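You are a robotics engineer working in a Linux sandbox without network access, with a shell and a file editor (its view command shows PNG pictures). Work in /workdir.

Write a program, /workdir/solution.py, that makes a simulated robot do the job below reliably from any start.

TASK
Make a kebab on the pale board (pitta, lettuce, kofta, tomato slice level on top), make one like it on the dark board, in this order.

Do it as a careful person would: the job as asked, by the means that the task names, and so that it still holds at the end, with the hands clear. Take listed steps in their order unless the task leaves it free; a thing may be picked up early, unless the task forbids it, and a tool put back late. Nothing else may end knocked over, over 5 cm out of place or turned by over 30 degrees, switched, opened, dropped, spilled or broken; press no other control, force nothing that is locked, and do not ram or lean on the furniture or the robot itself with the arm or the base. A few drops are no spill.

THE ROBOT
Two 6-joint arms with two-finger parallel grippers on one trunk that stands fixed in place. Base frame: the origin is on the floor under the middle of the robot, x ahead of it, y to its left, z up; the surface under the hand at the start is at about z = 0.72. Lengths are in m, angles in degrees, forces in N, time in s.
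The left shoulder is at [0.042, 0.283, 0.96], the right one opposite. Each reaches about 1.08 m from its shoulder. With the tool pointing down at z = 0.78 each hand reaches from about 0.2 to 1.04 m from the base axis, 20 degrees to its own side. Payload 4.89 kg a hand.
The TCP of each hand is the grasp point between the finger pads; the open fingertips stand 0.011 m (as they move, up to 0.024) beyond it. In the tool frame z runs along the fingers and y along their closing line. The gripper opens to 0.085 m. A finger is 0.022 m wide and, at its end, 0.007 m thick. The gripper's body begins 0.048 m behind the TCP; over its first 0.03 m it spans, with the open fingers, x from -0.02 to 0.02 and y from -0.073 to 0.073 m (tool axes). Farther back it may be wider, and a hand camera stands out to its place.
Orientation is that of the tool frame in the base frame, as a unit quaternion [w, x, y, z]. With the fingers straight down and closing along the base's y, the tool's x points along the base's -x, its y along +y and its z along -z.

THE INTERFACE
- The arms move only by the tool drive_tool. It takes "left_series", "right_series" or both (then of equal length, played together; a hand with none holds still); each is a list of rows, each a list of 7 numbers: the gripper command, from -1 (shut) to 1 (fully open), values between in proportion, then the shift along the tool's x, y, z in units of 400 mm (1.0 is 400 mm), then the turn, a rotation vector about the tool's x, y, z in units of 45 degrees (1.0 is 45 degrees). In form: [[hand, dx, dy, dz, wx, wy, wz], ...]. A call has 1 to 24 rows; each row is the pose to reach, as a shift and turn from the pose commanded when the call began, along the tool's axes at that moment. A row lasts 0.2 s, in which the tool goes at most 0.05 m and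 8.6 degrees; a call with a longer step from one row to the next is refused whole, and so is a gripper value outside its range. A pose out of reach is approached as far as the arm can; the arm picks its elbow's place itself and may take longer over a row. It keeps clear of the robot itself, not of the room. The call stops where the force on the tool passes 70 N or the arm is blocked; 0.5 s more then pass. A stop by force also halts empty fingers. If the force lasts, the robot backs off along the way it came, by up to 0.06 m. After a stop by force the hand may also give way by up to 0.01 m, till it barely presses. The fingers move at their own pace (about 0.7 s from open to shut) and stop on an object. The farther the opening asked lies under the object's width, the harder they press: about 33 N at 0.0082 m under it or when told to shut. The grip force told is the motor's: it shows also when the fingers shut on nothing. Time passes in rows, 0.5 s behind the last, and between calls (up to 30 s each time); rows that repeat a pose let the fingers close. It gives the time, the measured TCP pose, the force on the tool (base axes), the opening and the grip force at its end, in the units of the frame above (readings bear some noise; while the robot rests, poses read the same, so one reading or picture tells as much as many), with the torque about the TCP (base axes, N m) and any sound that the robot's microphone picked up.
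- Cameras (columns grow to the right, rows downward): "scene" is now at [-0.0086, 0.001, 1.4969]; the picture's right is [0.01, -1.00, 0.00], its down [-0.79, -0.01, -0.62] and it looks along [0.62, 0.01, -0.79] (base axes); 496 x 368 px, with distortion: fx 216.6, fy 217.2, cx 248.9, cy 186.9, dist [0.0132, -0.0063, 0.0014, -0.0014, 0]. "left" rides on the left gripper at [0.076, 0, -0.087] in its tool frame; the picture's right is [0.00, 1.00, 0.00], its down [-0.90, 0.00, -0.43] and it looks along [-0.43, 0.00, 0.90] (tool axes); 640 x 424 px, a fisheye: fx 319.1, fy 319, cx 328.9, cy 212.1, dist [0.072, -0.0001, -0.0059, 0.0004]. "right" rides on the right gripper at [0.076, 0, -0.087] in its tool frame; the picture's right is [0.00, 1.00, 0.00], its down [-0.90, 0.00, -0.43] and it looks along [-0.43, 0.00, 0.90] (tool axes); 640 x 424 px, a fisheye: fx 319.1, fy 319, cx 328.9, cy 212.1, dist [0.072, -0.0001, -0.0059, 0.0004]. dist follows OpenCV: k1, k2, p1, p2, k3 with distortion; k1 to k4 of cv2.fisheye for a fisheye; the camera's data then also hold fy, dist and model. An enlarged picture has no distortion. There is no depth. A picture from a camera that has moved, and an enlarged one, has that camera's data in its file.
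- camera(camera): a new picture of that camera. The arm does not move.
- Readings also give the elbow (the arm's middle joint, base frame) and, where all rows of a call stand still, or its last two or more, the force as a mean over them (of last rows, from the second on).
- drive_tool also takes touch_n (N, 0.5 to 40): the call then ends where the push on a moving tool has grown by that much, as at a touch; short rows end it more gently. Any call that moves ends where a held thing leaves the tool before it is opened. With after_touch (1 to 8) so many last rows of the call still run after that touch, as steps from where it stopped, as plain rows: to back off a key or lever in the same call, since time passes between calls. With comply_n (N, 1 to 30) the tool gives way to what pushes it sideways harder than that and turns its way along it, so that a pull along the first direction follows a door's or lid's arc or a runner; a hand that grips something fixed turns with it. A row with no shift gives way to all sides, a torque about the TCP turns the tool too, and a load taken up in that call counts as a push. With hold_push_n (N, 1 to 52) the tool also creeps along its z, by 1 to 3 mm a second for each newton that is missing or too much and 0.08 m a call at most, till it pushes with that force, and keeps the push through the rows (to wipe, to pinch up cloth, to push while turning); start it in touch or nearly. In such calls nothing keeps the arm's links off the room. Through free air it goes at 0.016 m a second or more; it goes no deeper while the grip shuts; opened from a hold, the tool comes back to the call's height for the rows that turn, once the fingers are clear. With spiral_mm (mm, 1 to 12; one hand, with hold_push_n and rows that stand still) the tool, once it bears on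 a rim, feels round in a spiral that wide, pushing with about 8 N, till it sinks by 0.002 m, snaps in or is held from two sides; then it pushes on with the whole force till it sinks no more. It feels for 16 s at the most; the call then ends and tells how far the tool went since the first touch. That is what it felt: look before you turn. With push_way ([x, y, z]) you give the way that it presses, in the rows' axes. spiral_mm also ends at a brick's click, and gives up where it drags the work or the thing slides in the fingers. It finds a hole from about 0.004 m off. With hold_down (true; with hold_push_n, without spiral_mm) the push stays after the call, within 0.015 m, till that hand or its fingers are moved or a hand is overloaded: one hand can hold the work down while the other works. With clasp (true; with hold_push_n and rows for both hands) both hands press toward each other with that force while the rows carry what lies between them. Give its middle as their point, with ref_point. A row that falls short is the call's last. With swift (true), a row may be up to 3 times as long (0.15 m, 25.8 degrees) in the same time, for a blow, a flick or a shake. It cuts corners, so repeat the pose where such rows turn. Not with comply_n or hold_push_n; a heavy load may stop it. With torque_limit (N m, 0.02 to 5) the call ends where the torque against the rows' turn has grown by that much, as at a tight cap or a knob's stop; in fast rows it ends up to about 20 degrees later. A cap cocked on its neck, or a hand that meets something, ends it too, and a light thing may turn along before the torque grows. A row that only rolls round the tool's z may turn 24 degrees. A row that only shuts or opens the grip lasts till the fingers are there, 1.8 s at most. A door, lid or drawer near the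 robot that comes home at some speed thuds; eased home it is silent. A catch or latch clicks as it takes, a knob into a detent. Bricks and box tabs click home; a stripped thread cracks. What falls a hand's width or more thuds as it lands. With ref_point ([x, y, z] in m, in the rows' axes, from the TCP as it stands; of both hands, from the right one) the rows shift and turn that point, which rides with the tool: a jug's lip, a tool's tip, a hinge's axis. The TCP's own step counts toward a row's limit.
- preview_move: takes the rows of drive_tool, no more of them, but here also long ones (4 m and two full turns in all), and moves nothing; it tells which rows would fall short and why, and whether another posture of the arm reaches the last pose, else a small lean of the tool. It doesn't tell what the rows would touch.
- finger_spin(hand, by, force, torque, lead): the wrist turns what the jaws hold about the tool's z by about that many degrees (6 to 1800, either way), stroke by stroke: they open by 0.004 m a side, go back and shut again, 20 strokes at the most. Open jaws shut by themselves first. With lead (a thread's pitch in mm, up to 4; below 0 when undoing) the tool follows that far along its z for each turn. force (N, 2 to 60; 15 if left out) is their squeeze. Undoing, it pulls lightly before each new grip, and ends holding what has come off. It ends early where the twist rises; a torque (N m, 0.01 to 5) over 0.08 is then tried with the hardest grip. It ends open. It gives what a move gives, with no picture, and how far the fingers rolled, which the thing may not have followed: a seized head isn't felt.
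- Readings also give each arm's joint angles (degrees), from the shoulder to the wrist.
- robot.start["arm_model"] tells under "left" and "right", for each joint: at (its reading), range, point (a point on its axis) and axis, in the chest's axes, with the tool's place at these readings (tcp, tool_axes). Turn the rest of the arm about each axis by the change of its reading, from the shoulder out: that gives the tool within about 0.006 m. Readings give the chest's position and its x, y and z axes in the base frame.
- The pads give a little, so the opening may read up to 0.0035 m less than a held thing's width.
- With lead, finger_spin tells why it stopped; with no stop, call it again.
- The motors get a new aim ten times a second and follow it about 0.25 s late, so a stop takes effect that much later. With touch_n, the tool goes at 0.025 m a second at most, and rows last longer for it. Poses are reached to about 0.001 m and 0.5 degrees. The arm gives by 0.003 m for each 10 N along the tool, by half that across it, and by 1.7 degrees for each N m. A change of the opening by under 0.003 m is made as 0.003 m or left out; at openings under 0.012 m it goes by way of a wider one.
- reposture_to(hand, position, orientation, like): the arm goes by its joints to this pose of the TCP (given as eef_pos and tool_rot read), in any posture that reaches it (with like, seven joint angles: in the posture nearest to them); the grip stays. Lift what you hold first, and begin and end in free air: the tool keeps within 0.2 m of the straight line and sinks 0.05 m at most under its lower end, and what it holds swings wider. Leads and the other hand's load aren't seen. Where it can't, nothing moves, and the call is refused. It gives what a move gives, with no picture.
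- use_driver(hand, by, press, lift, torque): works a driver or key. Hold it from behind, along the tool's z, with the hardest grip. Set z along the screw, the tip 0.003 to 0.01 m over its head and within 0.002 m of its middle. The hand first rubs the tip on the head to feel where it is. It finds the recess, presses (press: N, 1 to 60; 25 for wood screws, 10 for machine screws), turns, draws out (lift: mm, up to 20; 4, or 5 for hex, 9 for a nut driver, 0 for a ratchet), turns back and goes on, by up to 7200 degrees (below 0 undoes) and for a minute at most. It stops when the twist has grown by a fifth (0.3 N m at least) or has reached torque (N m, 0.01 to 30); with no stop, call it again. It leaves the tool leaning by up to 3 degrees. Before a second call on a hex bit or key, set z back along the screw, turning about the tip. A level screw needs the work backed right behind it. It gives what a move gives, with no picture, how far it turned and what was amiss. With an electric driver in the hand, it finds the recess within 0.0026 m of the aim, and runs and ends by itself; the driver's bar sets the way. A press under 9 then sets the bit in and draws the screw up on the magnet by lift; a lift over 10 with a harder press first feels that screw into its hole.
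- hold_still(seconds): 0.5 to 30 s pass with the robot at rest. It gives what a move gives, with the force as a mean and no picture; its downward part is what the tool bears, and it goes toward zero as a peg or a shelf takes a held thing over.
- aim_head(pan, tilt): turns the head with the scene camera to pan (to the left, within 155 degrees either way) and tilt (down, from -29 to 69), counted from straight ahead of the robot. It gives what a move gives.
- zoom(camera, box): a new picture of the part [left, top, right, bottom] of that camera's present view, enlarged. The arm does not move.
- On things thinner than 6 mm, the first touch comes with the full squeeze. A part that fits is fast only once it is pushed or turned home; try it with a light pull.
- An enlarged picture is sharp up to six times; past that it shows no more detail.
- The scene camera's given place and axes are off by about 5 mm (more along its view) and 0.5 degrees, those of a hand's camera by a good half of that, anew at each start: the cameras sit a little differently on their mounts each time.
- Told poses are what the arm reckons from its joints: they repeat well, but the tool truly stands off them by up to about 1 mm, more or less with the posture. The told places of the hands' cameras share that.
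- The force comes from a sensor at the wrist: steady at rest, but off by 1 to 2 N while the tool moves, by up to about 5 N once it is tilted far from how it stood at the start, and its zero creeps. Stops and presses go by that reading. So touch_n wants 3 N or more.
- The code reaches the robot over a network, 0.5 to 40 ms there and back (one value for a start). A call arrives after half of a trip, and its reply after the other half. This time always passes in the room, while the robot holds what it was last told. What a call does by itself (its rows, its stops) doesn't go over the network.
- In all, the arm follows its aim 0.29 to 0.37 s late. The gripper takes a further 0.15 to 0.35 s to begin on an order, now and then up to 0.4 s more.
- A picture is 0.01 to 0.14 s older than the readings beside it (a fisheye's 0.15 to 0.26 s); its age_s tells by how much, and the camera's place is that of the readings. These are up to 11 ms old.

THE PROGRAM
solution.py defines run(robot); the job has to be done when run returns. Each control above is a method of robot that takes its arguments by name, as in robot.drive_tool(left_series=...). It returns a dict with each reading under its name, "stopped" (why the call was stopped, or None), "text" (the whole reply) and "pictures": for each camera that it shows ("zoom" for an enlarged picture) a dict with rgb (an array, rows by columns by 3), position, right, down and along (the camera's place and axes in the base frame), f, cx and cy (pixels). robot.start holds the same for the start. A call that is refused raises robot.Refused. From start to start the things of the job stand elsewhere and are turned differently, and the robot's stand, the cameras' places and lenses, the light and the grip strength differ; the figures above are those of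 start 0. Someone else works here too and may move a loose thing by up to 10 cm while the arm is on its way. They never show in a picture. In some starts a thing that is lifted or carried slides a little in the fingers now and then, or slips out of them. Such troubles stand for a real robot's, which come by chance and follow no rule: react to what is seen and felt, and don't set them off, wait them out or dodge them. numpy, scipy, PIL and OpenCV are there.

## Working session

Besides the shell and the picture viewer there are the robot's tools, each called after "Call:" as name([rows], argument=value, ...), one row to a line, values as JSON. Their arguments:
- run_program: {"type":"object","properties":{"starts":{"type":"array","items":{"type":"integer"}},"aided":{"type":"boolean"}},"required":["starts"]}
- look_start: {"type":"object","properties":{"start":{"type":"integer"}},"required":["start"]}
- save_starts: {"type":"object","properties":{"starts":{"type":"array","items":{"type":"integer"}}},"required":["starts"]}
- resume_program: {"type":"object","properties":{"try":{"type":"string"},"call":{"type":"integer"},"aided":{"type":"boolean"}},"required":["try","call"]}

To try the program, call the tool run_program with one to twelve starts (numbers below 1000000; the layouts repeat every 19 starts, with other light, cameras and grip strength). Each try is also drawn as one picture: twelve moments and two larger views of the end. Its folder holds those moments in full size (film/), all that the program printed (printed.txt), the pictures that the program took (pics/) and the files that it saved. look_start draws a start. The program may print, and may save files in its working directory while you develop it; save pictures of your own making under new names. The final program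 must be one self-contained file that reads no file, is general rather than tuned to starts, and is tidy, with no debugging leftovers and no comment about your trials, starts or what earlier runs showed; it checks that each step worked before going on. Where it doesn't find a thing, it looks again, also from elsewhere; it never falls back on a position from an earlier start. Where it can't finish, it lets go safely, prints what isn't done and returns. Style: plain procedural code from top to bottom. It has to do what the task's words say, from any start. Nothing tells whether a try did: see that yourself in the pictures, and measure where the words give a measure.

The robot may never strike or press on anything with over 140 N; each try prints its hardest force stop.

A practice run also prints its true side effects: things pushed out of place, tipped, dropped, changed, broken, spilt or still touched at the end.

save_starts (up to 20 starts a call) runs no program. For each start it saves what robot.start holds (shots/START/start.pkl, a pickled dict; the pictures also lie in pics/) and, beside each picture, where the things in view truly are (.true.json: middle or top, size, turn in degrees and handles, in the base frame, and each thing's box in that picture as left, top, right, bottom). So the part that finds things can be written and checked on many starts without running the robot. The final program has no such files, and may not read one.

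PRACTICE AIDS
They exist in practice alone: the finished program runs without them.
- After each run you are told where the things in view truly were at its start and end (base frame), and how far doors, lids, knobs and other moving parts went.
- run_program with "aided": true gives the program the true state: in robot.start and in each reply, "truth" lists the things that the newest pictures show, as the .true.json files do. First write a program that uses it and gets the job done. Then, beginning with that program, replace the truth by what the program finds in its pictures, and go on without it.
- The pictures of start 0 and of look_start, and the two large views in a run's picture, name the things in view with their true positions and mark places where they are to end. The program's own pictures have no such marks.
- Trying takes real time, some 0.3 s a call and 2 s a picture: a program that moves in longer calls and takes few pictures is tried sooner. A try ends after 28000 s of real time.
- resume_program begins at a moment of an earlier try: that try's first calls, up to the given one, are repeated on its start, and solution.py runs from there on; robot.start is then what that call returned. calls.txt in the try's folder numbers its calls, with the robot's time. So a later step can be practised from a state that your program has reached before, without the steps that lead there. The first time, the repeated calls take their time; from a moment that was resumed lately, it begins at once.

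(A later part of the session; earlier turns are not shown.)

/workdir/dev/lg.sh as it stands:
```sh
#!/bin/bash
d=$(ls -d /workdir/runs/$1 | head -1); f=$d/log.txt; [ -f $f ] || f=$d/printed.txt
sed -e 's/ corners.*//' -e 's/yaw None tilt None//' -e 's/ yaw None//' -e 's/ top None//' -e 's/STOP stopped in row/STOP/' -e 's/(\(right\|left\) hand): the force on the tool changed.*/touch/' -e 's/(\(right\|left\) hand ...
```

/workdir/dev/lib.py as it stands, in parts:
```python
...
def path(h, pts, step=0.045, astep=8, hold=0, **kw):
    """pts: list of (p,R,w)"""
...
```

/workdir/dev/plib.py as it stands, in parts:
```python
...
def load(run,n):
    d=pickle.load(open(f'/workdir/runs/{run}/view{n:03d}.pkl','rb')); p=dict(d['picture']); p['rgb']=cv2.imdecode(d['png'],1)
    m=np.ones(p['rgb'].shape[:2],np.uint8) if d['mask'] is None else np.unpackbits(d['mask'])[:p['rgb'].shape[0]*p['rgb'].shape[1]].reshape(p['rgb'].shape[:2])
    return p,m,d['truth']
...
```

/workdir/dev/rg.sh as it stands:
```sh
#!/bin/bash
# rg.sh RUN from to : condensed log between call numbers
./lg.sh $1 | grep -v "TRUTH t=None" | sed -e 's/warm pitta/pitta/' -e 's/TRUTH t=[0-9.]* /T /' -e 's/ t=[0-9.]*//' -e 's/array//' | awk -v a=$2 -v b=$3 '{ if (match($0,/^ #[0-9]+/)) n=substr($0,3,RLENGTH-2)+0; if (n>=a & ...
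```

Call:
run_program(starts=[19,20,22,23,25,34,35,36,26,27,28,29], aided=true)

```text
start 19: the program ran to its end; ended at 231 s after 158 calls; force stops 0; side effects: none; picture: runs/042_start19/film.png
truly, at the start (base frame, m): warm pitta middle [0.524, 0.403, 0.751]; warm pitta middle [0.839, 0.341, 0.751]; cos lettuce leaf middle [0.555, -0.323, 0.732], turned -89.0 degrees; cos lettuce leaf middle [0.653, -0.321, 0.732], turned -89.0 degrees; lamb kofta middle [0.401, -0.33, 0.734]; lamb kofta middle [0.473, -0.331, 0.733]; tomato slice middle [0.738, -0.039, 0.729]; tomato slice middle [0.709, -0.109, 0.729]; pale board middle [0.622, 0.167, 0.729], turned -87.0 degrees; dark board middle [0.485, -0.055, 0.729], turned 168.0 degrees; white fillings tray middle [0.531, -0.325, 0.726], turned -89.0 degrees; slatted trivet middle [0.524, 0.403, 0.734], turned -83.0 degrees; white tomato dish middle [0.724, -0.074, 0.724], turned -112.0 degrees; slatted trivet middle [0.839, 0.341, 0.734], turned -71.0 degrees
truly, at the end (base frame, m): warm pitta middle [0.616, 0.164, 0.742]; warm pitta middle [0.472, -0.057, 0.741]; cos lettuce leaf middle [0.479, -0.059, 0.75], turned 162.0 degrees; cos lettuce leaf middle [0.608, 0.159, 0.75], turned -90.0 degrees; lamb kofta middle [0.483, -0.063, 0.756]; lamb kofta middle [0.608, 0.155, 0.756]; tomato slice middle [0.608, 0.161, 0.77]; tomato slice middle [0.486, -0.062, 0.77]; pale board middle [0.622, 0.167, 0.729], turned -87.0 degrees; dark board middle [0.485, -0.055, 0.729], turned 168.0 degrees; slatted trivet middle [0.524, 0.403, 0.734], turned -83.0 degrees; white fillings tray middle [0.531, -0.325, 0.726], turned -89.0 degrees
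Both kebabs are made.

start 20: the program ran to its end; ended at 286 s after 182 calls; force stops 0; side effects: none; picture: runs/042_start20/film.png
truly, at the start (base frame, m): warm pitta middle [0.484, 0.404, 0.751]; warm pitta middle [0.777, 0.371, 0.751]; cos lettuce leaf middle [0.535, -0.346, 0.732], turned -105.0 degrees; cos lettuce leaf middle [0.631, -0.371, 0.732], turned -105.0 degrees; lamb kofta middle [0.386, -0.31, 0.734]; lamb kofta middle [0.455, -0.33, 0.733]; tomato slice middle [0.723, 0.197, 0.729]; tomato slice middle [0.736, 0.122, 0.729]; pale board middle [0.435, 0.21, 0.729], turned -25.0 degrees; dark board middle [0.461, -0.011, 0.729], turned 178.0 degrees; slatted trivet middle [0.484, 0.403, 0.734], turned -55.0 degrees; white fillings tray middle [0.513, -0.341, 0.726], turned -105.0 degrees; slatted trivet middle [0.777, 0.372, 0.734], turned -80.0 degrees; white tomato dish middle [0.729, 0.159, 0.724], turned -80.0 degrees
truly, at the end (base frame, m): warm pitta middle [0.434, 0.208, 0.742]; warm pitta middle [0.466, -0.021, 0.741]; cos lettuce leaf middle [0.467, -0.019, 0.75], turned -175.0 degrees; cos lettuce leaf middle [0.438, 0.216, 0.75], turned 156.0 degrees; lamb kofta middle [0.467, -0.018, 0.756]; lamb kofta middle [0.44, 0.216, 0.756]; tomato slice middle [0.465, -0.017, 0.769]; tomato slice middle [0.435, 0.22, 0.77]; pale board middle [0.435, 0.21, 0.729], turned -25.0 degrees; dark board middle [0.461, -0.011, 0.729], turned 178.0 degrees; slatted trivet middle [0.484, 0.403, 0.734], turned -55.0 degrees; white fillings tray middle [0.513, -0.341, 0.726], turned -105.0 degrees
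Both kebabs are made.

start 22: the program ran to its end; ended at 295 s after 213 calls; force stops 0; side effects: none; picture: runs/042_start22/film.png
truly, at the start (base frame, m): warm pitta middle [0.55, 0.214, 0.745]; warm pitta middle [0.746, 0.192, 0.751]; cos lettuce leaf middle [0.63, -0.489, 0.732], turned -78.0 degrees; cos lettuce leaf middle [0.727, -0.468, 0.732], turned -78.0 degrees; lamb kofta middle [0.481, -0.524, 0.734]; lamb kofta middle [0.551, -0.511, 0.733]; tomato slice middle [0.771, -0.183, 0.729]; tomato slice middle [0.746, -0.255, 0.729]; pale board middle [0.498, 0.034, 0.729], turned -98.0 degrees; dark board middle [0.536, -0.249, 0.729], turned 5.0 degrees; slatted trivet middle [0.746, 0.193, 0.734], turned -120.0 degrees; slatted trivet middle [0.585, 0.25, 0.734], turned -90.0 degrees; white fillings tray middle [0.608, -0.495, 0.726], turned -78.0 degrees; white tomato dish middle [0.759, -0.219, 0.724], turned -109.0 degrees
truly, at the end (base frame, m): warm pitta middle [0.545, -0.247, 0.741]; warm pitta middle [0.493, 0.035, 0.741]; cos lettuce leaf middle [0.492, 0.033, 0.751], turned -94.0 degrees; cos lettuce leaf middle [0.542, -0.245, 0.75], turned 2.0 degrees; lamb kofta middle [0.546, -0.247, 0.756]; lamb kofta middle [0.491, 0.029, 0.756]; tomato slice middle [0.544, -0.248, 0.77]; tomato slice middle [0.491, 0.033, 0.77]; pale board middle [0.498, 0.034, 0.729], turned -98.0 degrees; dark board middle [0.536, -0.249, 0.729], turned 5.0 degrees; white fillings tray middle [0.608, -0.495, 0.726], turned -78.0 degrees
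Both kebabs are made.

start 23: the program ran to its end; ended at 256 s after 282 calls; force stops 0; side effects: none; picture: runs/042_start23/film.png
truly, at the start (base frame, m): warm pitta middle [0.583, 0.417, 0.751]; warm pitta middle [0.894, 0.389, 0.751]; cos lettuce leaf middle [0.871, -0.24, 0.732], turned -106.0 degrees; cos lettuce leaf middle [0.965, -0.268, 0.732], turned -106.0 degrees; lamb kofta middle [0.722, -0.201, 0.734]; lamb kofta middle [0.79, -0.223, 0.733]; tomato slice middle [0.863, 0.1, 0.729]; tomato slice middle [0.863, 0.024, 0.729]; pale board middle [0.616, 0.194, 0.729], turned 171.0 degrees; dark board middle [0.478, -0.022, 0.729], turned 8.0 degrees; slatted trivet middle [0.582, 0.416, 0.734], turned -121.0 degrees; white fillings tray middle [0.848, -0.236, 0.726], turned -106.0 degrees
truly, at the end (base frame, m): warm pitta middle [0.614, 0.191, 0.742]; warm pitta middle [0.477, -0.029, 0.741]; cos lettuce leaf middle [0.621, 0.187, 0.75], turned 169.0 degrees; cos lettuce leaf middle [0.475, -0.03, 0.75], turned -165.0 degrees; lamb kofta middle [0.471, -0.03, 0.756]; lamb kofta middle [0.616, 0.189, 0.756]; tomato slice middle [0.47, -0.031, 0.77]; tomato slice middle [0.616, 0.188, 0.77]; pale board middle [0.616, 0.194, 0.729], turned 171.0 degrees; dark board middle [0.478, -0.022, 0.729], turned 8.0 degrees; slatted trivet middle [0.582, 0.416, 0.734], turned -121.0 degrees
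Both kebabs are made.

start 25: the program ran to its end; ended at 245 s after 160 calls; force stops 0; side effects: none; picture: runs/042_start25/film.png
truly, at the start (base frame, m): warm pitta middle [0.507, 0.411, 0.751]; warm pitta middle [0.786, 0.324, 0.751]; cos lettuce leaf middle [0.648, -0.342, 0.732], turned -102.0 degrees; cos lettuce leaf middle [0.745, -0.363, 0.732], turned -102.0 degrees; lamb kofta middle [0.498, -0.312, 0.734]; lamb kofta middle [0.567, -0.33, 0.733]; tomato slice middle [0.776, 0.097, 0.729]; tomato slice middle [0.768, 0.022, 0.729]; pale board middle [0.548, 0.179, 0.729], turned -107.0 degrees; dark board middle [0.589, -0.074, 0.729], turned -97.0 degrees; white fillings tray middle [0.625, -0.339, 0.726], turned -102.0 degrees; slatted trivet middle [0.786, 0.324, 0.734], turned -66.0 degrees; white tomato dish middle [0.772, 0.059, 0.724], turned -96.0 degrees; slatted trivet middle [0.507, 0.41, 0.734], turned -91.0 degrees
truly, at the end (base frame, m): warm pitta middle [0.554, 0.197, 0.741]; warm pitta middle [0.587, -0.067, 0.741]; cos lettuce leaf middle [0.551, 0.191, 0.75], turned -106.0 degrees; cos lettuce leaf middle [0.587, -0.069, 0.75], turned -101.0 degrees; lamb kofta middle [0.586, -0.068, 0.756]; lamb kofta middle [0.552, 0.188, 0.756]; tomato slice middle [0.587, -0.069, 0.77]; tomato slice middle [0.553, 0.192, 0.77]; pale board middle [0.548, 0.179, 0.729], turned -107.0 degrees; dark board middle [0.589, -0.074, 0.729], turned -97.0 degrees; slatted trivet middle [0.507, 0.41, 0.734], turned -91.0 degrees; white fillings tray middle [0.625, -0.339, 0.726], turned -102.0 degrees
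Both kebabs are made.

start 34: the program ran to its end; ended at 243 s after 160 calls; force stops 0; side effects: none; picture: runs/042_start34/film.png
truly, at the start (base frame, m): warm pitta middle [0.62, 0.332, 0.751]; warm pitta middle [0.793, 0.301, 0.751]; cos lettuce leaf middle [0.666, -0.4, 0.732], turned -87.0 degrees; cos lettuce leaf middle [0.764, -0.395, 0.732], turned -87.0 degrees; lamb kofta middle [0.513, -0.412, 0.734]; lamb kofta middle [0.584, -0.411, 0.733]; tomato slice middle [0.831, -0.101, 0.729]; tomato slice middle [0.864, -0.169, 0.729]; pale board middle [0.56, 0.09, 0.729], turned 16.0 degrees; dark board middle [0.625, -0.13, 0.729], turned -92.0 degrees; white fillings tray middle [0.643, -0.403, 0.726], turned -87.0 degrees; slatted trivet middle [0.62, 0.331, 0.734], turned -80.0 degrees; slatted trivet middle [0.794, 0.302, 0.734], turned -105.0 degrees
truly, at the end (base frame, m): warm pitta middle [0.556, 0.095, 0.742]; warm pitta middle [0.623, -0.114, 0.741]; cos lettuce leaf middle [0.551, 0.096, 0.75], turned 16.0 degrees; cos lettuce leaf middle [0.622, -0.116, 0.75], turned -92.0 degrees; lamb kofta middle [0.62, -0.12, 0.756]; lamb kofta middle [0.55, 0.095, 0.756]; tomato slice middle [0.619, -0.119, 0.77]; tomato slice middle [0.555, 0.094, 0.77]; pale board middle [0.56, 0.09, 0.729], turned 16.0 degrees; dark board middle [0.625, -0.13, 0.729], turned -92.0 degrees; white fillings tray middle [0.643, -0.403, 0.726], turned -87.0 degrees; slatted trivet middle [0.62, 0.331, 0.734], turned -80.0 degrees
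Both kebabs are made.

start 35: the program ran to its end; ended at 249 s after 162 calls; force stops 0; side effects: none; picture: runs/042_start35/film.png
truly, at the start (base frame, m): warm pitta middle [0.59, 0.415, 0.751]; warm pitta middle [0.798, 0.289, 0.751]; cos lettuce leaf middle [0.652, -0.303, 0.732], turned -86.0 degrees; cos lettuce leaf middle [0.75, -0.296, 0.732], turned -86.0 degrees; lamb kofta middle [0.499, -0.317, 0.734]; lamb kofta middle [0.571, -0.315, 0.733]; tomato slice middle [0.813, 0.083, 0.729]; tomato slice middle [0.794, 0.01, 0.729]; pale board middle [0.587, 0.173, 0.729], turned 92.0 degrees; dark board middle [0.55, -0.064, 0.729], turned -86.0 degrees; white fillings tray middle [0.629, -0.306, 0.726], turned -86.0 degrees; slatted trivet middle [0.59, 0.414, 0.734], turned -67.0 degrees; slatted trivet middle [0.798, 0.29, 0.734], turned -70.0 degrees
truly, at the end (base frame, m): warm pitta middle [0.582, 0.182, 0.742]; warm pitta middle [0.544, -0.062, 0.741]; cos lettuce leaf middle [0.577, 0.172, 0.751], turned -89.0 degrees; cos lettuce leaf middle [0.547, -0.07, 0.75], turned -88.0 degrees; lamb kofta middle [0.544, -0.07, 0.756]; lamb kofta middle [0.576, 0.168, 0.757]; tomato slice middle [0.543, -0.067, 0.77]; tomato slice middle [0.575, 0.171, 0.77]; pale board middle [0.587, 0.173, 0.729], turned 92.0 degrees; dark board middle [0.55, -0.064, 0.729], turned -86.0 degrees; slatted trivet middle [0.59, 0.414, 0.734], turned -67.0 degrees; white fillings tray middle [0.629, -0.306, 0.726], turned -86.0 degrees
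Both kebabs are made.

start 36: the program ran to its end; ended at 274 s after 171 calls; force stops 0; side effects: none; picture: runs/042_start36/film.png
truly, at the start (base frame, m): warm pitta middle [0.568, 0.327, 0.751]; warm pitta middle [0.81, 0.268, 0.751]; cos lettuce leaf middle [0.717, -0.449, 0.732], turned -97.0 degrees; cos lettuce leaf middle [0.815, -0.461, 0.732], turned -97.0 degrees; lamb kofta middle [0.564, -0.433, 0.734]; lamb kofta middle [0.635, -0.444, 0.733]; tomato slice middle [0.831, -0.029, 0.729]; tomato slice middle [0.875, -0.092, 0.729]; pale board middle [0.599, 0.062, 0.729], turned 8.0 degrees; dark board middle [0.559, -0.156, 0.729], turned 84.0 degrees; white fillings tray middle [0.694, -0.447, 0.726], turned -97.0 degrees; slatted trivet middle [0.568, 0.326, 0.734], turned -103.0 degrees; slatted trivet middle [0.81, 0.268, 0.734], turned -124.0 degrees
truly, at the end (base frame, m): warm pitta middle [0.583, 0.158, 0.734]; warm pitta middle [0.81, 0.268, 0.751]; cos lettuce leaf middle [0.717, -0.449, 0.732], turned -97.0 degrees; cos lettuce leaf middle [0.815, -0.461, 0.732], turned -97.0 degrees; lamb kofta middle [0.564, -0.433, 0.734]; lamb kofta middle [0.635, -0.444, 0.733]; tomato slice middle [0.831, -0.029, 0.729]; tomato slice middle [0.875, -0.092, 0.729]; pale board middle [0.599, 0.062, 0.729], turned 8.0 degrees; dark board middle [0.559, -0.156, 0.729], turned 84.0 degrees; slatted trivet middle [0.568, 0.326, 0.734], turned -103.0 degrees; white fillings tray middle [0.694, -0.447, 0.726], turned -97.0 degrees
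Not done: the kebab on the pale board lacks its pitta and all that comes after it.

start 26: the program ran to its end; ended at 160 s after 137 calls; force stops 0; side effects: none; picture: runs/042_start26/film.png
truly, at the start (base frame, m): warm pitta middle [0.573, 0.475, 0.751]; warm pitta middle [0.762, 0.42, 0.751]; cos lettuce leaf middle [0.714, -0.296, 0.732], turned -92.0 degrees; cos lettuce leaf middle [0.813, -0.299, 0.732], turned -92.0 degrees; lamb kofta middle [0.56, -0.294, 0.734]; lamb kofta middle [0.632, -0.299, 0.733]; tomato slice middle [0.779, 0.096, 0.729]; tomato slice middle [0.792, 0.021, 0.729]; pale board middle [0.475, 0.214, 0.729], turned -125.0 degrees; dark board middle [0.517, -0.028, 0.729], turned 169.0 degrees; white fillings tray middle [0.691, -0.297, 0.726], turned -92.0 degrees; slatted trivet middle [0.573, 0.474, 0.734], turned -90.0 degrees; white tomato dish middle [0.786, 0.059, 0.724], turned -80.0 degrees; slatted trivet middle [0.762, 0.421, 0.734], turned -61.0 degrees
truly, at the end (base frame, m): warm pitta middle [0.461, 0.611, 0.725]; warm pitta middle [0.762, 0.42, 0.751]; cos lettuce leaf middle [0.714, -0.296, 0.732], turned -92.0 degrees; cos lettuce leaf middle [0.813, -0.299, 0.732], turned -92.0 degrees; lamb kofta middle [0.56, -0.294, 0.734]; lamb kofta middle [0.632, -0.299, 0.733]; tomato slice middle [0.779, 0.096, 0.729]; tomato slice middle [0.792, 0.021, 0.729]; pale board middle [0.475, 0.214, 0.729], turned -125.0 degrees; dark board middle [0.517, -0.028, 0.729], turned 169.0 degrees; slatted trivet middle [0.573, 0.474, 0.734], turned -90.0 degrees; slatted trivet middle [0.762, 0.421, 0.734], turned -61.0 degrees
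Not done: the kebab on the pale board lacks its pitta and all that comes after it.

start 27: the program ran to its end; ended at 263 s after 166 calls; force stops 0; side effects: none; picture: runs/042_start27/film.png
truly, at the start (base frame, m): warm pitta middle [0.474, 0.328, 0.751]; warm pitta middle [0.748, 0.235, 0.751]; cos lettuce leaf middle [0.556, -0.409, 0.732], turned -85.0 degrees; cos lettuce leaf middle [0.654, -0.4, 0.732], turned -85.0 degrees; lamb kofta middle [0.403, -0.424, 0.734]; lamb kofta middle [0.475, -0.421, 0.733]; tomato slice middle [0.767, 0.066, 0.729]; tomato slice middle [0.732, -0.001, 0.729]; pale board middle [0.568, 0.085, 0.729], turned -95.0 degrees; dark board middle [0.452, -0.161, 0.729], turned 98.0 degrees; white fillings tray middle [0.533, -0.412, 0.726], turned -85.0 degrees; slatted trivet middle [0.748, 0.236, 0.734], turned -73.0 degrees; slatted trivet middle [0.473, 0.327, 0.734], turned -114.0 degrees; white tomato dish middle [0.749, 0.033, 0.724], turned -117.0 degrees
truly, at the end (base frame, m): warm pitta middle [0.447, -0.16, 0.741]; warm pitta middle [0.568, 0.088, 0.741]; cos lettuce leaf middle [0.565, 0.082, 0.75], turned -97.0 degrees; cos lettuce leaf middle [0.448, -0.165, 0.75], turned -84.0 degrees; lamb kofta middle [0.443, -0.166, 0.756]; lamb kofta middle [0.564, 0.079, 0.756]; tomato slice middle [0.441, -0.163, 0.77]; tomato slice middle [0.564, 0.082, 0.769]; pale board middle [0.568, 0.085, 0.729], turned -95.0 degrees; dark board middle [0.452, -0.161, 0.729], turned 98.0 degrees; white fillings tray middle [0.533, -0.412, 0.726], turned -85.0 degrees; slatted trivet middle [0.474, 0.327, 0.734], turned -114.0 degrees
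Both kebabs are made.

start 28: the program ran to its end; ended at 236 s after 158 calls; force stops 0; side effects: none; picture: runs/042_start28/film.png
truly, at the start (base frame, m): warm pitta middle [0.446, 0.241, 0.751]; warm pitta middle [0.7, 0.195, 0.751]; cos lettuce leaf middle [0.558, -0.493, 0.732], turned -73.0 degrees; cos lettuce leaf middle [0.653, -0.464, 0.732], turned -73.0 degrees; lamb kofta middle [0.412, -0.541, 0.734]; lamb kofta middle [0.481, -0.522, 0.733]; tomato slice middle [0.75, -0.041, 0.729]; tomato slice middle [0.744, -0.116, 0.729]; pale board middle [0.387, -0.019, 0.729], turned 98.0 degrees; dark board middle [0.566, -0.202, 0.729], turned -86.0 degrees; white fillings tray middle [0.537, -0.501, 0.726], turned -73.0 degrees; slatted trivet middle [0.7, 0.196, 0.734], turned -74.0 degrees; white tomato dish middle [0.747, -0.078, 0.724], turned -94.0 degrees; slatted trivet middle [0.446, 0.24, 0.734], turned -85.0 degrees
truly, at the end (base frame, m): warm pitta middle [0.385, -0.021, 0.741]; warm pitta middle [0.563, -0.198, 0.741]; cos lettuce leaf middle [0.559, -0.206, 0.75], turned -85.0 degrees; cos lettuce leaf middle [0.387, -0.025, 0.75], turned -84.0 degrees; lamb kofta middle [0.558, -0.208, 0.756]; lamb kofta middle [0.387, -0.029, 0.756]; tomato slice middle [0.386, -0.023, 0.77]; tomato slice middle [0.555, -0.206, 0.77]; pale board middle [0.387, -0.018, 0.729], turned 98.0 degrees; dark board middle [0.566, -0.202, 0.729], turned -86.0 degrees; white fillings tray middle [0.537, -0.501, 0.726], turned -73.0 degrees; slatted trivet middle [0.446, 0.24, 0.734], turned -85.0 degrees
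Both kebabs are made.

start 29: the program ran to its end; ended at 240 s after 158 calls; force stops 0; side effects: none; picture: runs/042_start29/film.png
truly, at the start (base frame, m): warm pitta middle [0.615, 0.415, 0.751]; warm pitta middle [0.794, 0.447, 0.751]; cos lettuce leaf middle [0.768, -0.316, 0.732], turned -87.0 degrees; cos lettuce leaf middle [0.867, -0.311, 0.732], turned -87.0 degrees; lamb kofta middle [0.615, -0.327, 0.734]; lamb kofta middle [0.686, -0.326, 0.733]; tomato slice middle [0.837, -0.002, 0.729]; tomato slice middle [0.873, -0.069, 0.729]; pale board middle [0.596, 0.194, 0.729], turned 122.0 degrees; dark board middle [0.592, -0.071, 0.729], turned 163.0 degrees; white fillings tray middle [0.745, -0.319, 0.726], turned -87.0 degrees; slatted trivet middle [0.614, 0.415, 0.734], turned -116.0 degrees; slatted trivet middle [0.794, 0.447, 0.734], turned -78.0 degrees; white tomato dish middle [0.855, -0.036, 0.724], turned -61.0 degrees
truly, at the end (base frame, m): warm pitta middle [0.605, 0.183, 0.741]; warm pitta middle [0.597, -0.079, 0.741]; cos lettuce leaf middle [0.603, 0.189, 0.751], turned -50.0 degrees; cos lettuce leaf middle [0.603, -0.078, 0.75], turned -22.0 degrees; lamb kofta middle [0.603, -0.08, 0.756]; lamb kofta middle [0.606, 0.186, 0.756]; tomato slice middle [0.603, 0.192, 0.77]; tomato slice middle [0.598, -0.079, 0.77]; pale board middle [0.596, 0.194, 0.729], turned 122.0 degrees; dark board middle [0.592, -0.071, 0.729], turned 163.0 degrees; slatted trivet middle [0.614, 0.415, 0.734], turned -116.0 degrees
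Both kebabs are made.
```

```bash
cd /workdir/dev; python sm.py '042_*'; ./rg.sh 042_start36 1 45 60
```

```text
042_start19 25.6N | miss#36 7.0N | 4.6N | 3.8N | 27.0N | 4.2N | 5.0N | 3.9N | t=231.2
042_start20 35.2N | miss#40 7.9N | 5.9N | 4.7N | 35.2N slide slide | 4.8N | 6.2N | 3.5N | t=285.5
042_start22 5.2N | 6.0N | 4.1N | 3.7N | miss#87 24.4N gone#122 search0 3.3N | miss#164 4.1N | 4.9N | 3.9N | t=294.6
042_start23 26.7N | 4.5N | 4.9N | 4.0N | 27.3N | miss#231 4.7N | 5.8N | 4.3N | t=256.3
042_start25 19.5N | 4.6N | 4.2N | 3.6N | 19.4N | miss#109 3.7N | 6.9N | 3.0N | t=244.8
042_start26 24.6N heap#26 5.7N(gather) gone#51 search gone#58 search gone#69 search gone#76 search gone#89 search gone#96 search gone#103 search gone#110 search gone#121 search gone#128 search gone#135 | Not done: the kebab on the pale board lacks its pitta and al t=160.2
042_start27 2.6N slide | 4.7N | 4.7N | 3.7N | 3.3N | miss#115 3.6N | 4.6N | 3.2N | t=263.3
042_start28 29.0N | miss#36 4.8N | 5.1N | 3.9N | 29.6N | 5.9N | 6.0N | 3.5N | t=236.4
042_start29 3.9N | 4.6N | 3.9N | 3.8N | 4.7N | miss#109 4.3N | 4.8N | 3.7N | t=240.0
042_start34 36.4N | 5.4N | 4.7N | 4.4N | 35.3N | miss#109 LOST#117 2.9N | 4.9N | 4.2N | t=243.4
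042_start35 16.7N | 6.7N | 11.0N | 3.6N | 16.7N | miss#111 6.0N | 4.2N | 3.1N | t=248.7
042_start36 18.8N heap#26 2.5N(gather) liftfail#33 gone#36 search heap#43 4.4N(gather) heap#62 6.6N(gather) CLING#77 gone#85 search gone#92 search gone#99 search heap#104 12.8N(gather) CLING#123 gone#131 search heap#136 3.4N(gather) CLING#153 heap#159 2.2N(gather) liftfail#166 gone#169 | Not done: the kebab on the pale board lacks its pitta and al t=274.2
 #1 l x10 p [0.4502, 0.5599, 1.0113] w 0.0851 gf 0.1 
 #2 r x6 p [0.4496, -0.5597, 1.0106] w 0.0851 gf 0.1 
 survey: 
 pitta [0.564 0.335] yaw 79 z 0.7480 fit 0.67 | err [-4. 8.] tz 0.751
 pitta [0.807 0.275] yaw 56 z 0.7480 fit 0.64 | err [-3. 7.] tz 0.751
 lettuce [ 0.71 -0.445] yaw 79 z 0.7240 fit 0.68 | err [-7. 4.] tz 0.732 yaw -97.0
 lettuce [ 0.809 -0.458] yaw 80 z 0.7240 fit 0.69 | err [-6. 3.] tz 0.732 yaw -97.0
 kofta [ 0.629 -0.439] yaw 83 z 0.7240 fit 0.48 | err [-6. 5.] tz 0.733
 kofta [ 0.559 -0.428] yaw 84 z 0.7240 fit 0.41 | err [-5. 5.] tz 0.734
 tomato [ 0.824 -0.026] yaw 0 z 0.7240 fit 0.59 | err [-7. 3.] tz 0.729
 tomato [ 0.874 -0.089] yaw 0 z 0.7240 fit 0.56 | err [-1. 3.] tz 0.729
 pale board [0.591 0.066] yaw 8 z 0.7200 fit 0.66 | err [-8. 4.] tz 0.729 yaw 8.0
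 dark board [ 0.547 -0.153] yaw 84 z 0.7200 fit 0.77 | err [-12. 3.] tz 0.729 yaw 84.0
 #5 l x7 p [0.5928, 0.329, 0.899] w 0.0851 gf 0.0 
 spot: pitta [0.5698 0.3233] yaw 79 z 0.7480 fit 0.76 | err [ 1.8 -3.7] tz 0.751
 #7 l x3 p [0.6209, 0.4308, 0.8311] w 0.0851 gf 0.0 
 measure_rim: ((0.088), (0.743))
 find_overhang: {rim: ([0.5866, 0.4097]), z: (0.743), azimuth: (259.0), slant: 0, radius: (0.088), depth: 0.018, turn: (90.0), lean: (-60.0), opening: 0.003}
 #10 l x9 p [0.5895, 0.4268, 0.7996] w 0.0464 gf 0.0 
 #11 l x14 p [0.5851, 0.4017, 0.7599] w 0.0464 gf 0.1 
 #12 l x1 p [0.5861, 0.4083, 0.7621] w 0.0285 gf 0.0 
 #13 l x1 p [0.5864, 0.4123, 0.7639] w 0.0144 gf 0.1 
 #14 l x1 p [0.5871, 0.412, 0.7643] w 0.0006 gf 18.8 
 #15 l x13 p [0.5661, 0.3035, 0.9793] w 0.0006 gf 18.8 
 T pitta [0.563, 0.305, 0.858] top 0.987
 #17 l x10 p [0.591, 0.0654, 0.9788] w 0.0006 gf 18.3 
 T pitta [0.593, 0.073, 0.857] top 0.979
 T white tomato dish [0.853, -0.061, 0.724] yaw -55.0 tilt 0
 follow_stack: True pale board [0.597 0.061] yaw 8 z 0.7200 fit 0.66 | err [-2. -1.] tz 0.729 yaw 8.0
 #20 l x3 p [0.5203, 0.0507, 0.9788] w 0.0006 gf 18.4 
 T pitta [0.52, 0.051, 0.857] top 0.978
 #21 l x21 p [0.6861, 0.0734, 0.763] w 0.0006 gf 18.3 
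 T pitta [0.602, 0.066, 0.743] top 0.761
 #22 l x1 p [0.6778, 0.0724, 0.7694] w 0.0218 gf 0.1 
 #23 l x5 p [0.7171, 0.0781, 0.7726] w 0.0221 gf 0.1 
 T pitta [0.616, 0.066, 0.743] top 0.768
 #24 l x6 p [0.7021, 0.0757, 0.8236] w 0.0221 gf 0.1 
 T pitta [0.639, 0.067, 0.757] top 0.822
 spot: HEAP [0.6184 0.0612] area 0.0125
 bread_on_fingers: False
 clings: False
 #26 l x5 p [0.6008, 0.0317, 0.8889] w 0.0851 gf 0.1 
 T pitta [0.618, 0.043, 0.795] top 0.9
 spot: HEAP [0.6115 0.032 ] area 0.0101
 inspect: HEAP [0.6115 0.032 ] area 0.0101
 choose_gather: [0.557 0.055] az 350
 #29 l x11 p [0.5817, 0.0506, 0.7874] w 0.0803 gf 0.0 
 T pitta [0.603, 0.065, 0.754] top 0.797
 #30 l x20 p [0.5815, 0.0507, 0.7553] w 0.0806 gf 1.0 STOP 14 touch
 T pitta [0.603, 0.064, 0.747] top 0.768
 #31 l x10 p [0.5814, 0.0504, 0.7682] w 0.0176 gf 1.4 {touch_n: 12} 
 T pitta [0.6, 0.048, 0.746] top 0.769
 #32 l x1 p [0.5816, 0.0509, 0.7687] w 0.0083 gf 2.5 
 gather_pitta: True
 #33 l x13 p [0.6695, 0.0353, 0.9783] w 0.0077 gf 0.1 
 T pitta [0.681, 0.028, 0.877] top 0.976
 lift_pitta: False
 #34 l x5 p [0.6977, 0.0465, 0.8905] w 0.0851 gf 0.1 
 T pitta [0.696, 0.082, 0.81] top 0.901
 spot: None
```

```bash
cd /workdir/dev; ./rg.sh 042_start26 1 45 60
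```

```text
 #1 l x8 p [0.4496, 0.5602, 1.0106] w 0.0853 gf 0.1 
 #2 r x9 p [0.4494, -0.5599, 1.0111] w 0.0853 gf 0.1 
 survey: 
 pitta [0.585 0.473] yaw 92 z 0.7480 fit 0.70 | err [12. -2.] tz 0.751
 pitta [0.775 0.418] yaw 119 z 0.7480 fit 0.62 | err [13. -2.] tz 0.751
 lettuce [ 0.726 -0.299] yaw 85 z 0.7240 fit 0.64 | err [12. -3.] tz 0.732 yaw -92.0
 lettuce [ 0.827 -0.303] yaw 86 z 0.7240 fit 0.65 | err [14. -4.] tz 0.732 yaw -92.0
 kofta [ 0.643 -0.299] yaw 90 z 0.7240 fit 0.51 | err [11. -0.] tz 0.733
 kofta [ 0.574 -0.295] yaw 91 z 0.7240 fit 0.43 | err [14. -1.] tz 0.734
 tomato [0.803 0.018] yaw 0 z 0.7240 fit 0.59 | err [11. -3.] tz 0.729
 tomato [0.796 0.093] yaw 0 z 0.7240 fit 0.58 | err [17. -3.] tz 0.729
 pale board [0.482 0.211] yaw 55 z 0.7200 fit 0.76 | err [ 7. -3.] tz 0.729 yaw -125.0
 dark board [ 0.523 -0.03 ] yaw 169 z 0.7200 fit 0.77 | err [ 6. -2.] tz 0.729 yaw 169.0
 #5 l x5 p [0.6147, 0.4747, 0.8995] w 0.0853 gf 0.1 
 spot: pitta [0.5734 0.4751] yaw 90 z 0.7480 fit 0.75 | err [0.4 0.1] tz 0.751
 #7 l x4 p [0.6031, 0.5897, 0.8313] w 0.0853 gf 0.1 
 measure_rim: ((0.0855), (0.752))
 find_overhang: {rim: ([0.5734, 0.5606]), z: (0.752), azimuth: (270.0), slant: 0, radius: (0.0855), depth: 0.018, turn: (90.0), lean: (-60.0), opening: 0.003}
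 #10 l x9 p [0.5735, 0.5768, 0.8072] w 0.0465 gf 0.0 
 #11 l x15 p [0.5733, 0.5516, 0.7666] w 0.0465 gf 0.1 
 #12 l x1 p [0.5736, 0.5577, 0.7685] w 0.0285 gf 0.3 
 #13 l x1 p [0.5734, 0.5624, 0.7637] w 0.0145 gf 0.1 
 #14 l x1 p [0.5733, 0.5619, 0.7645] w 0.0005 gf 24.6 
 #15 l x13 p [0.5732, 0.4522, 0.9793] w 0.0008 gf 24.0 
 T pitta [0.572, 0.44, 0.861] top 0.971
 #17 l x8 p [0.4819, 0.2108, 0.9786] w 0.0008 gf 24.0 
 T pitta [0.477, 0.214, 0.857] top 0.97
 follow_stack: True pale board [0.474 0.213] yaw 55 z 0.7200 fit 0.76 | err [-1. -1.] tz 0.729 yaw -125.0
 #20 l x3 p [0.4312, 0.1512, 0.9787] w 0.0008 gf 24.2 
 T pitta [0.431, 0.158, 0.858] top 0.97
 #21 l x16 p [0.5247, 0.2847, 0.7626] w 0.0005 gf 23.1 
 T pitta [0.473, 0.216, 0.743] top 0.756
 #22 l x1 p [0.5192, 0.2776, 0.7687] w 0.022 gf 0.1 
 #23 l x5 p [0.5419, 0.31, 0.7726] w 0.022 gf 0.0 
 T pitta [0.487, 0.236, 0.743] top 0.756
 #24 l x6 p [0.5337, 0.2974, 0.8238] w 0.022 gf 0.1 
 T pitta [0.5, 0.253, 0.756] top 0.809
 spot: pitta [0.5001 0.2442] yaw 45 z 0.7380 fit 0.49 | err [ 0.1 -8.8] tz 0.756
 clings: False
 #26 l x5 p [0.4979, 0.1959, 0.8883] w 0.0853 gf 0.1 
 T pitta [0.504, 0.223, 0.794] top 0.887
 spot: HEAP [0.5047 0.2185] area 0.0092
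 inspect: HEAP [0.5047 0.2185] area 0.0092
 choose_gather: [0.448 0.221] az 351
 #29 l x5 p [0.4727, 0.2167, 0.7871] w 0.08 gf 0.1 
 T pitta [0.49, 0.238, 0.751] top 0.782
 #30 l x20 p [0.4725, 0.2167, 0.7569] w 0.0805 gf 0.8 STOP 12 touch
 T pitta [0.49, 0.238, 0.745] top 0.759
 #31 l x10 p [0.4729, 0.2172, 0.769] w 0.0175 gf 0.7 {touch_n: 12} 
 T pitta [0.489, 0.223, 0.745] top 0.76
 #32 l x1 p [0.4729, 0.2173, 0.7692] w 0.0073 gf 0.5 
 T pitta [0.489, 0.219, 0.745] top 0.762
 #33 l x1 p [0.4729, 0.2175, 0.769] w 0.0205 gf 0.0 
 #34 l x1 p [0.4729, 0.2176, 0.769] w 0.0027 gf 5.7 
 gather_pitta: True
 #35 l x13 p [0.5616, 0.2038, 0.9783] w 0.0027 gf 4.8 
 T pitta [0.57, 0.202, 0.876] top 0.964
 #37 l x9 p [0.4745, 0.2131, 0.9792] w 0.0025 gf 4.2 
 T pitta [0.478, 0.216, 0.875] top 0.964
 follow_stack: True pale board [0.475 0.214] yaw 55 z 0.7200 fit 0.76 | err [0. 0.] tz 0.729 yaw -125.0
```

```bash
cd /workdir/dev; cat vr.py; ls /workdir/runs/042_start36 | head -20 | tr '\n' ' '; python - <<'E'
import sys
sys.path.insert(0,'.')
import pickle, cv2, numpy as np
ims=[]
for run,n in (('042_start36',25),('042_start36',27),('042_start26',25),('042_start26',27)):
    d=pickle.load(open(f'/workdir/runs/{run}/view{n:03d}.pkl','rb'))
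    ims.append(cv2.imdecode(d['png'],1))
cv2.imwrite('/tmp/a.png',np.vstack([np.hstack(ims[:2]),np.hstack(ims[2:])]))
E
```

```text
import pickle,cv2,sys,numpy as np
cols=int(sys.argv[1]); W=1560//cols; ims=[]
for n in sys.argv[2:]:
    if not n.isdigit(): d=n; continue
    im=cv2.imdecode(pickle.load(open(f'/workdir/runs/{d}/view{int(n):03d}.pkl','rb'))['png'],1)[...,::-1]
    im=cv2.resize(im,(W,W*424//640),interpolation=cv2.INTER_AREA).copy(); cv2.putText(im,d+' '+n,(3,14),0,.5,(0,255,255),1); ims.append(im)
while len(ims)%cols: ims.append(ims[0]*0)
cv2.imwrite('/tmp/a.png',np.vstack([np.hstack(ims[i:i+cols]) for i in range(0,len(ims),cols)]))
calls.txt film film.png log.txt pics printed.txt solution.py view004.pkl view006.pkl view008.pkl view018.pkl view025.pkl view027.pkl view035.pkl view037.pkl view040.pkl view042.pkl view044.pkl view053.pkl view059.pkl 
```

View /tmp/a.png

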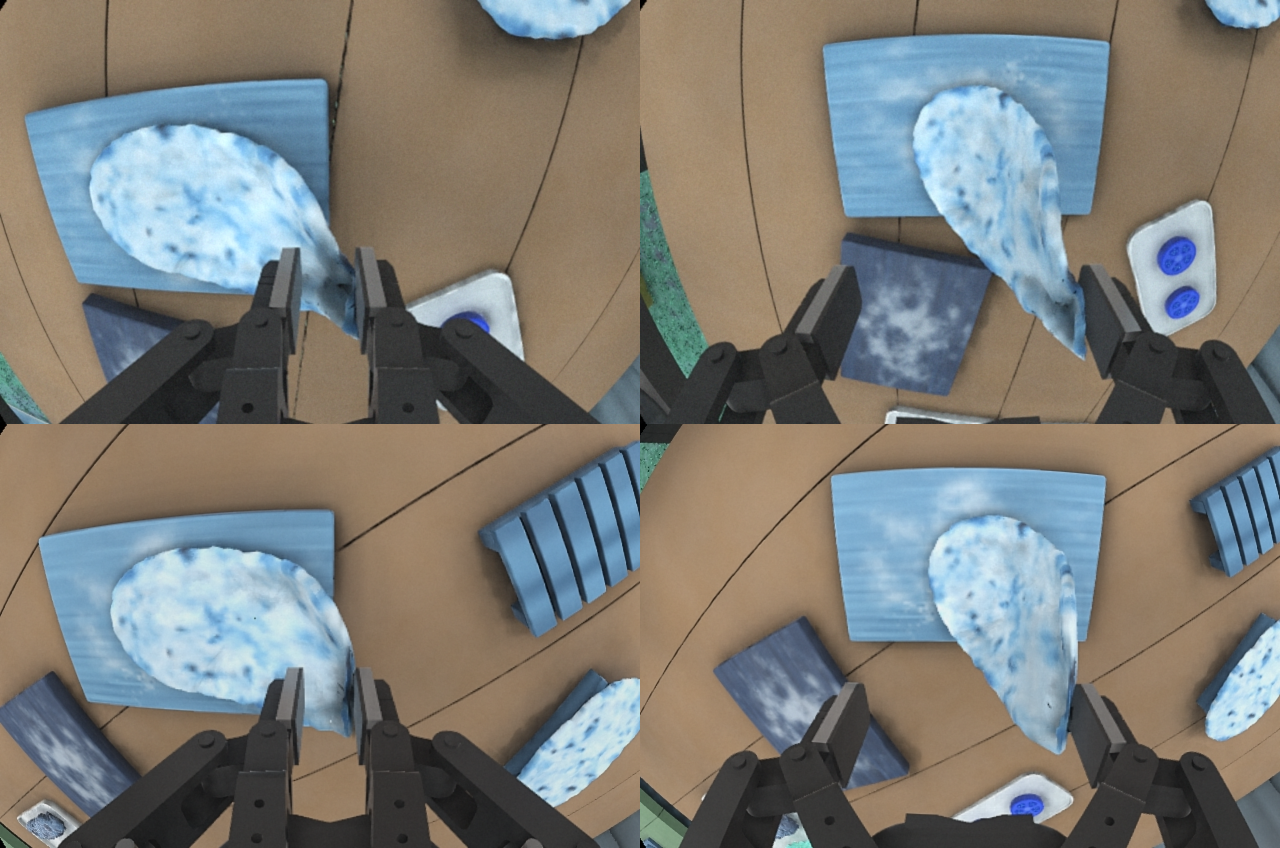

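```bash
cd /workdir/runs; for d in 042_* 035_*; do echo -n "$d: "; grep -B4 "scoop_pitta: True" $d/log.txt | grep "rows 1 p" | sed -e 's/.* w \([0-9.]*\) gf \([0-9.]*\).*/\1,\2/' | tr '\n' ' '; echo; done; cd /workdir/dev; ls e*.py | tr '\n' ' '; grep -n "set_opening\|def " e2[0-7].py | cut -c1-150 | head -40
```

```text
042_start19: 0.0283,0.0 0.0143,0.0 0.0003,25.6 0.0283,0.0 0.0143,0.1 0.0008,27.0 
042_start20: 0.0285,0.1 0.0144,0.1 0.0003,35.2 0.0282,0.1 0.0141,0.0 0.0006,35.2 
042_start22: 0.0283,0.1 0.0144,0.1 0.0021,5.2 0.0141,0.1 0.0,24.4 0.0137,0.1 0.0015,3.3 
042_start23: 0.0283,0.1 0.0143,0.1 0.0003,26.7 0.0283,0.1 0.0143,0.0 0.0003,27.3 
042_start25: 0.0283,0.0 0.0143,0.1 0.0008,19.5 0.0283,0.0 0.0143,0.1 0.0011,19.4 
042_start26: 0.0285,0.3 0.0145,0.1 0.0005,24.6 
042_start27: 0.0284,0.0 0.0143,0.2 0.0029,2.6 0.0284,0.1 0.0143,0.1 0.0029,3.3 
042_start28: 0.0284,0.0 0.0144,0.0 0.0004,29.0 0.0284,0.1 0.0144,0.1 0.0008,29.6 
042_start29: 0.0285,0.1 0.0144,0.0 0.0016,3.9 0.0285,0.0 0.0144,0.1 0.0019,4.7 
042_start34: 0.0283,0.1 0.0143,0.0 0.0003,36.4 0.028,0.0 0.014,0.0 0.0007,35.3 
042_start35: 0.0283,0.1 0.0145,0.0 0.0012,16.7 0.0283,0.1 0.0145,0.1 0.0012,16.7 
042_start36: 0.0285,0.0 0.0144,0.1 0.0006,18.8 
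035_start19: 0.0283,0.0 0.0143,0.2 0.0008,26.1 
035_start20: 0.0285,0.0 0.0144,0.2 0.0003,34.1 0.0285,0.0 0.0144,0.1 0.0006,35.0 
035_start21: 0.0284,0.2 0.0144,0.0 0.0016,8.6 0.0284,0.0 0.0144,0.1 0.0013,8.0 
035_start22: 0.0283,0.1 0.0144,0.1 0.0021,5.1 0.0279,0.1 0.0141,0.1 0.0011,5.6 
035_start23: 0.0283,0.1 0.0143,0.0 0.0003,26.7 
035_start24: 0.0284,0.0 0.0143,0.1 0.0008,30.2 0.0281,0.1 0.014,0.0 0.0016,9.0 
035_start25: 0.0283,0.0 0.0143,0.0 0.0008,19.1 0.0283,0.1 0.0143,0.1 0.0008,19.5 0.028,0.0 0.014,0.0 0.0008,19.2 
035_start31: 0.0283,0.1 0.0144,0.1 0.0007,22.9 0.0283,0.1 0.0144,0.1 0.0007,23.8 
035_start32: 0.0283,0.0 0.0143,0.1 0.0007,30.8 0.0283,0.0 0.0143,0.1 0.0003,30.8 0.0283,0.0 0.0143,0.1 0.0003,30.7 
035_start34: 0.0283,0.1 0.0143,0.1 0.0003,36.9 0.028,0.2 0.014,0.1 0.001,15.6 
035_start35: 0.0283,0.0 0.0145,0.1 0.0007,16.6 0.0283,0.1 0.0145,0.0 0.0012,17.1 
035_start36: 0.0285,0.1 0.0144,0.1 0.0006,18.0 
e1.py e10.py e11.py e12.py e13.py e14.py e15.py e16.py e17.py e18.py e19.py e2.py e20.py e21.py e22.py e23.py e24.py e25.py e26.py e27.py e28.py e3.py e4.py e5.py e6.py e7.py e8.py e9.py ed.py e20.py:1:def run(robot):
e20.py:13:            t0 = cell["reading"]["t"]; f = set_opening(cell, hand, ask); r = cell["reading"]
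e20.py:15:            set_opening(cell, hand, 0.04)
e21.py:2:def run(robot):
e21.py:18:            def rd(): r = cell["reading"]; return f"{r['left_width']*1000:.1f}/{r['left_grip_force']} "
e21.py:19:            f = set_opening(cell, hand, 0.005); s = f"{relax} {hl} off {off[0]*1000:.0f}: " + rd()
e21.py:42:            if t["top_z"] > 0.775: set_opening(cell, hand, 0.085); break
e22.py:2:def run(robot):
e22.py:18:            def rd(): r = cell["reading"]; return f"{r['left_width']*1000:.1f}/{r['left_grip_force']} "
e22.py:19:            f = set_opening(cell, hand, relax); s = f"{relax} {hl} off {off[0]*1000:.0f}: " + rd()
e22.py:20:            if f > 6: set_opening(cell, hand, 0.0066); s += "RELAX " + rd()
e22.py:42:            if t["top_z"] > 0.775: set_opening(cell, hand, 0.085); break
e23.py:1:def run(robot):
e23.py:4:    def st(tag):
e23.py:10:    set_opening(cell, R, 0.03, hold_push_n=6, hold_down=True)
e24.py:1:def run(robot):
e24.py:5:    def rd(): r = cell["reading"]; return f"{r['left_width']*1000:.1f} {r['left_grip_force']} "
e24.py:22:            set_opening(cell, hand, 0.003)
e24.py:39:                def free(tag):
e24.py:46:                        set_opening(cell, hand, 0.0); set_opening(cell, hand, 0.06)
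e25.py:1:def run(robot):
e26.py:1:def stroke(cell, hand, start, end, yaw, opening, z):
e26.py:9:def run(robot):
e27.py:1:def run(robot):
```

```bash
cd /workdir/dev; cat e24.py | cut -c1-200; cat e23.py | cut -c1-200; ls /workdir/runs | sed 's/_start/:/' | tr '\n' ' '
```

```text
def run(robot):
    cell = mkcell(robot); hand = "left"
    rng = np.random.default_rng(int(abs(robot.start["left_eef_pos"][0]) * 1e4))
    triv = things(robot.start, "slatted trivet"); U = rng.uniform
    def rd(): r = cell["reading"]; return f"{r['left_width']*1000:.1f} {r['left_grip_force']} "
    for tv in sorted(triv, key=lambda t: t["centre"][0]):
        tc = np.array(tv["centre"][:2]); az = min((tv["yaw"], tv["yaw"] + 180), key=lambda a: heading(a)[1])
        if distance(cell["axis"][hand], tc) > 0.8: continue
        c = np.array(tpt(robot.start, tc)["centre"][:2]); bias = -0.007
        for n in range(9):
            off = offset_from({"xy": tc, "yaw": az}, c)
            if abs(off[1]) > 0.018 or not -0.018 < off[0] < 0.011: log("OFF", off.round(3)); break
            depth = U(0.009, max(0.0091, min(0.022, 0.019 - off[0]))); lat = U(-0.008, 0.008); lean = -U(50, 64); z = U(0.749, 0.755); fixed = int(rng.integers(2))
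            inside = c - (0.0845 - depth) * heading(az) + lat * heading(az + 90)
            mid = leaning(inside, z, az, lean, 0); mid[5] = 0.046
            if fixed: first = leaning(inside - 0.003 * heading(az), 0.730, az, lean, 0.046)
            else: first = raised(mid, max(0, 0.730 - (z - 0.023 * np.sin(np.radians(-lean)))))
            out = first.copy(); out[:2] -= 0.025 * heading(az)
            travel(cell, hand, raised(out, 0.03)); drive(cell, hand, [out, first], step=0.01)
            if fixed:
                drive(cell, hand, [leaning(inside - 0.003 * heading(az), 0.739, az, lean, 0.028)]); mid[5] = 0.014; drive(cell, hand, [mid])
            set_opening(cell, hand, 0.003)
            s = f"R {n} {off[0]*1000:.0f} {depth*1000:.1f} {lat*1000:.1f} {-lean:.0f} {z:.4f} {fixed} " + rd()
            lift_pitta(cell, hand, {"azimuth": az}); s += rd(); op = cell["pose"][hand][5]
            t = tpt(cell["reading"], tc)
            if not (t and t["top_z"] > 0.9): log(s, "DROPPED"); break
            far = tc + (0.0805 + bias) * heading(az) + lat * heading(az + 90); length = 0.165 - depth
            arc = [(0, HANG_Z - TRIVET_Z, 0.01)] + [(*(length * heading(a) + (0, 0.006)), 40 - a * 0.4) for a in range(90, -1, -15)]
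            path = [np.append(leaning(far - b * heading(az), TRIVET_Z + u, az, -l, 0)[:5], op) for b, u, l in arc]
            drive(cell, hand, path[:1], step=0.03); drive(cell, hand, path[1:], step=0.02); s += rd()
            a = tpt(cell["reading"], tc); low = path[-1]
            drive(cell, hand, [leaning(low[:2], low[2], az, -40, 0.022)])
            back = leaning(low[:2] - 0.04 * heading(az), low[2] + 0.004, az, -40, 0.022)
            drive(cell, hand, [back], step=0.01)
            drive(cell, hand, [raised(back, 0.045)]); t = tpt(cell["reading"], tc); c = np.array(t["centre"][:2])
            log(s, f"{distance(a['centre'], t['centre']) * 1000:.0f} {t['top_z']}", "HOOKED" if t["top_z"] > 0.775 else "")
            bias -= 0.6 * (offset_from({"xy": tc, "yaw": az}, np.array(a["centre"][:2]))[0] + 0.0)
            if t["top_z"] > 0.775:
                def free(tag):
                    t = tpt(robot.camera(camera=hand), tc); log("U", tag, t["top_z"]); return t["top_z"] < 0.775
                done = False
                for tag in ("reclose", "shake", "reclose2"):
                    if tag == "shake":
                        cell["reading"] = robot.drive_tool(left_series=[[-0.4, 0, 0, d / 0.4, 0, 0, 0] for d in (-0.06, 0, -0.06, 0, -0.06, 0, 0)], swift=True)
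                    else:
                        set_opening(cell, hand, 0.0); set_opening(cell, hand, 0.06)
                    if free(tag): done = True; break
                if not done: return
                break
def run(robot):
    cell = mkcell(robot); L, R = "left", "right"
    low = cell["pose"][L].copy(); lean = low[4]; az = low[3] + 90 * np.sign(lean)
    def st(tag):
        r = cell["reading"]; print(tag, r["left_force"], tp(r, low[:2]), (r["stopped"] or "")[:30])
    xy = low[:2] + 0.055 * heading(az)
    over = upright(xy, 0.765, wrist_yaw(cell, R, az), 0.03)
    print(travel(cell, R, over, 0.86), cell["reading"]["text"][:0])
    drive(cell, R, [raised(over, -0.035)], step=0.004, touch_n=3)
    set_opening(cell, R, 0.03, hold_push_n=6, hold_down=True)
    drive(cell, L, [leaning(low[:2], low[2], az, lean, 0.022)]); st("open")
    for k in range(1, 9):
        back = leaning(low[:2] - 0.015 * k * heading(az), low[2] + 0.008 + 0.004 * k, az, np.sign(lean) * 75, 0.022)
        drive(cell, L, [back], step=0.008); st(f"back{k}")
    adopt_reading(cell, R)
    drive(cell, R, [raised(cell["pose"][R], 0.08)]); st("Rup")
    print(tp(robot.camera(camera=R), low[:2]))
002:0 003:0 004:0 005:0 006:0 007:0 008:0 009:0 011:22 012:0 013:0 014:3 014:4 014:9 015:3 016:1 016:10 016:11 016:12 016:13 016:2 016:3 016:4 016:5 016:6 016:7 016:8 017:7 018:13 018:7 019:10 019:12 019:5 019:8 020:10 020:13 020:14 020:15 020:16 020:17 020:18 020:4 020:5 020:6 020:7 020:9 021:10 021:13 021:14 021:15 021:16 021:5 021:6 021:9 022:14 023:14 024:14 025:14 026:10 026:13 026:14 026:15 026:16 026:2 026:4 026:5 026:7 026:9 027:14 028:10 028:13 028:15 028:16 028:7 028:9 029:10 029:13 029:15 030:10 030:13 030:15 030:16 030:7 030:9 031:10 031:13 031:15 031:16 031:7 031:9 032:14 033:15 034:1 034:10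 034:13 034:15 034:18 034:3 034:6 034:7 034:8 034:9 035:19 035:20 035:21 035:22 035:23 035:24 035:25 035:31 035:32 035:34 035:35 035:36 036:25 037:20 038:19 039:36 040:20 041:19 042:19 042:20 042:22 042:23 042:25 042:26 042:27 042:28 042:29 042:34 042:35 042:36 
```

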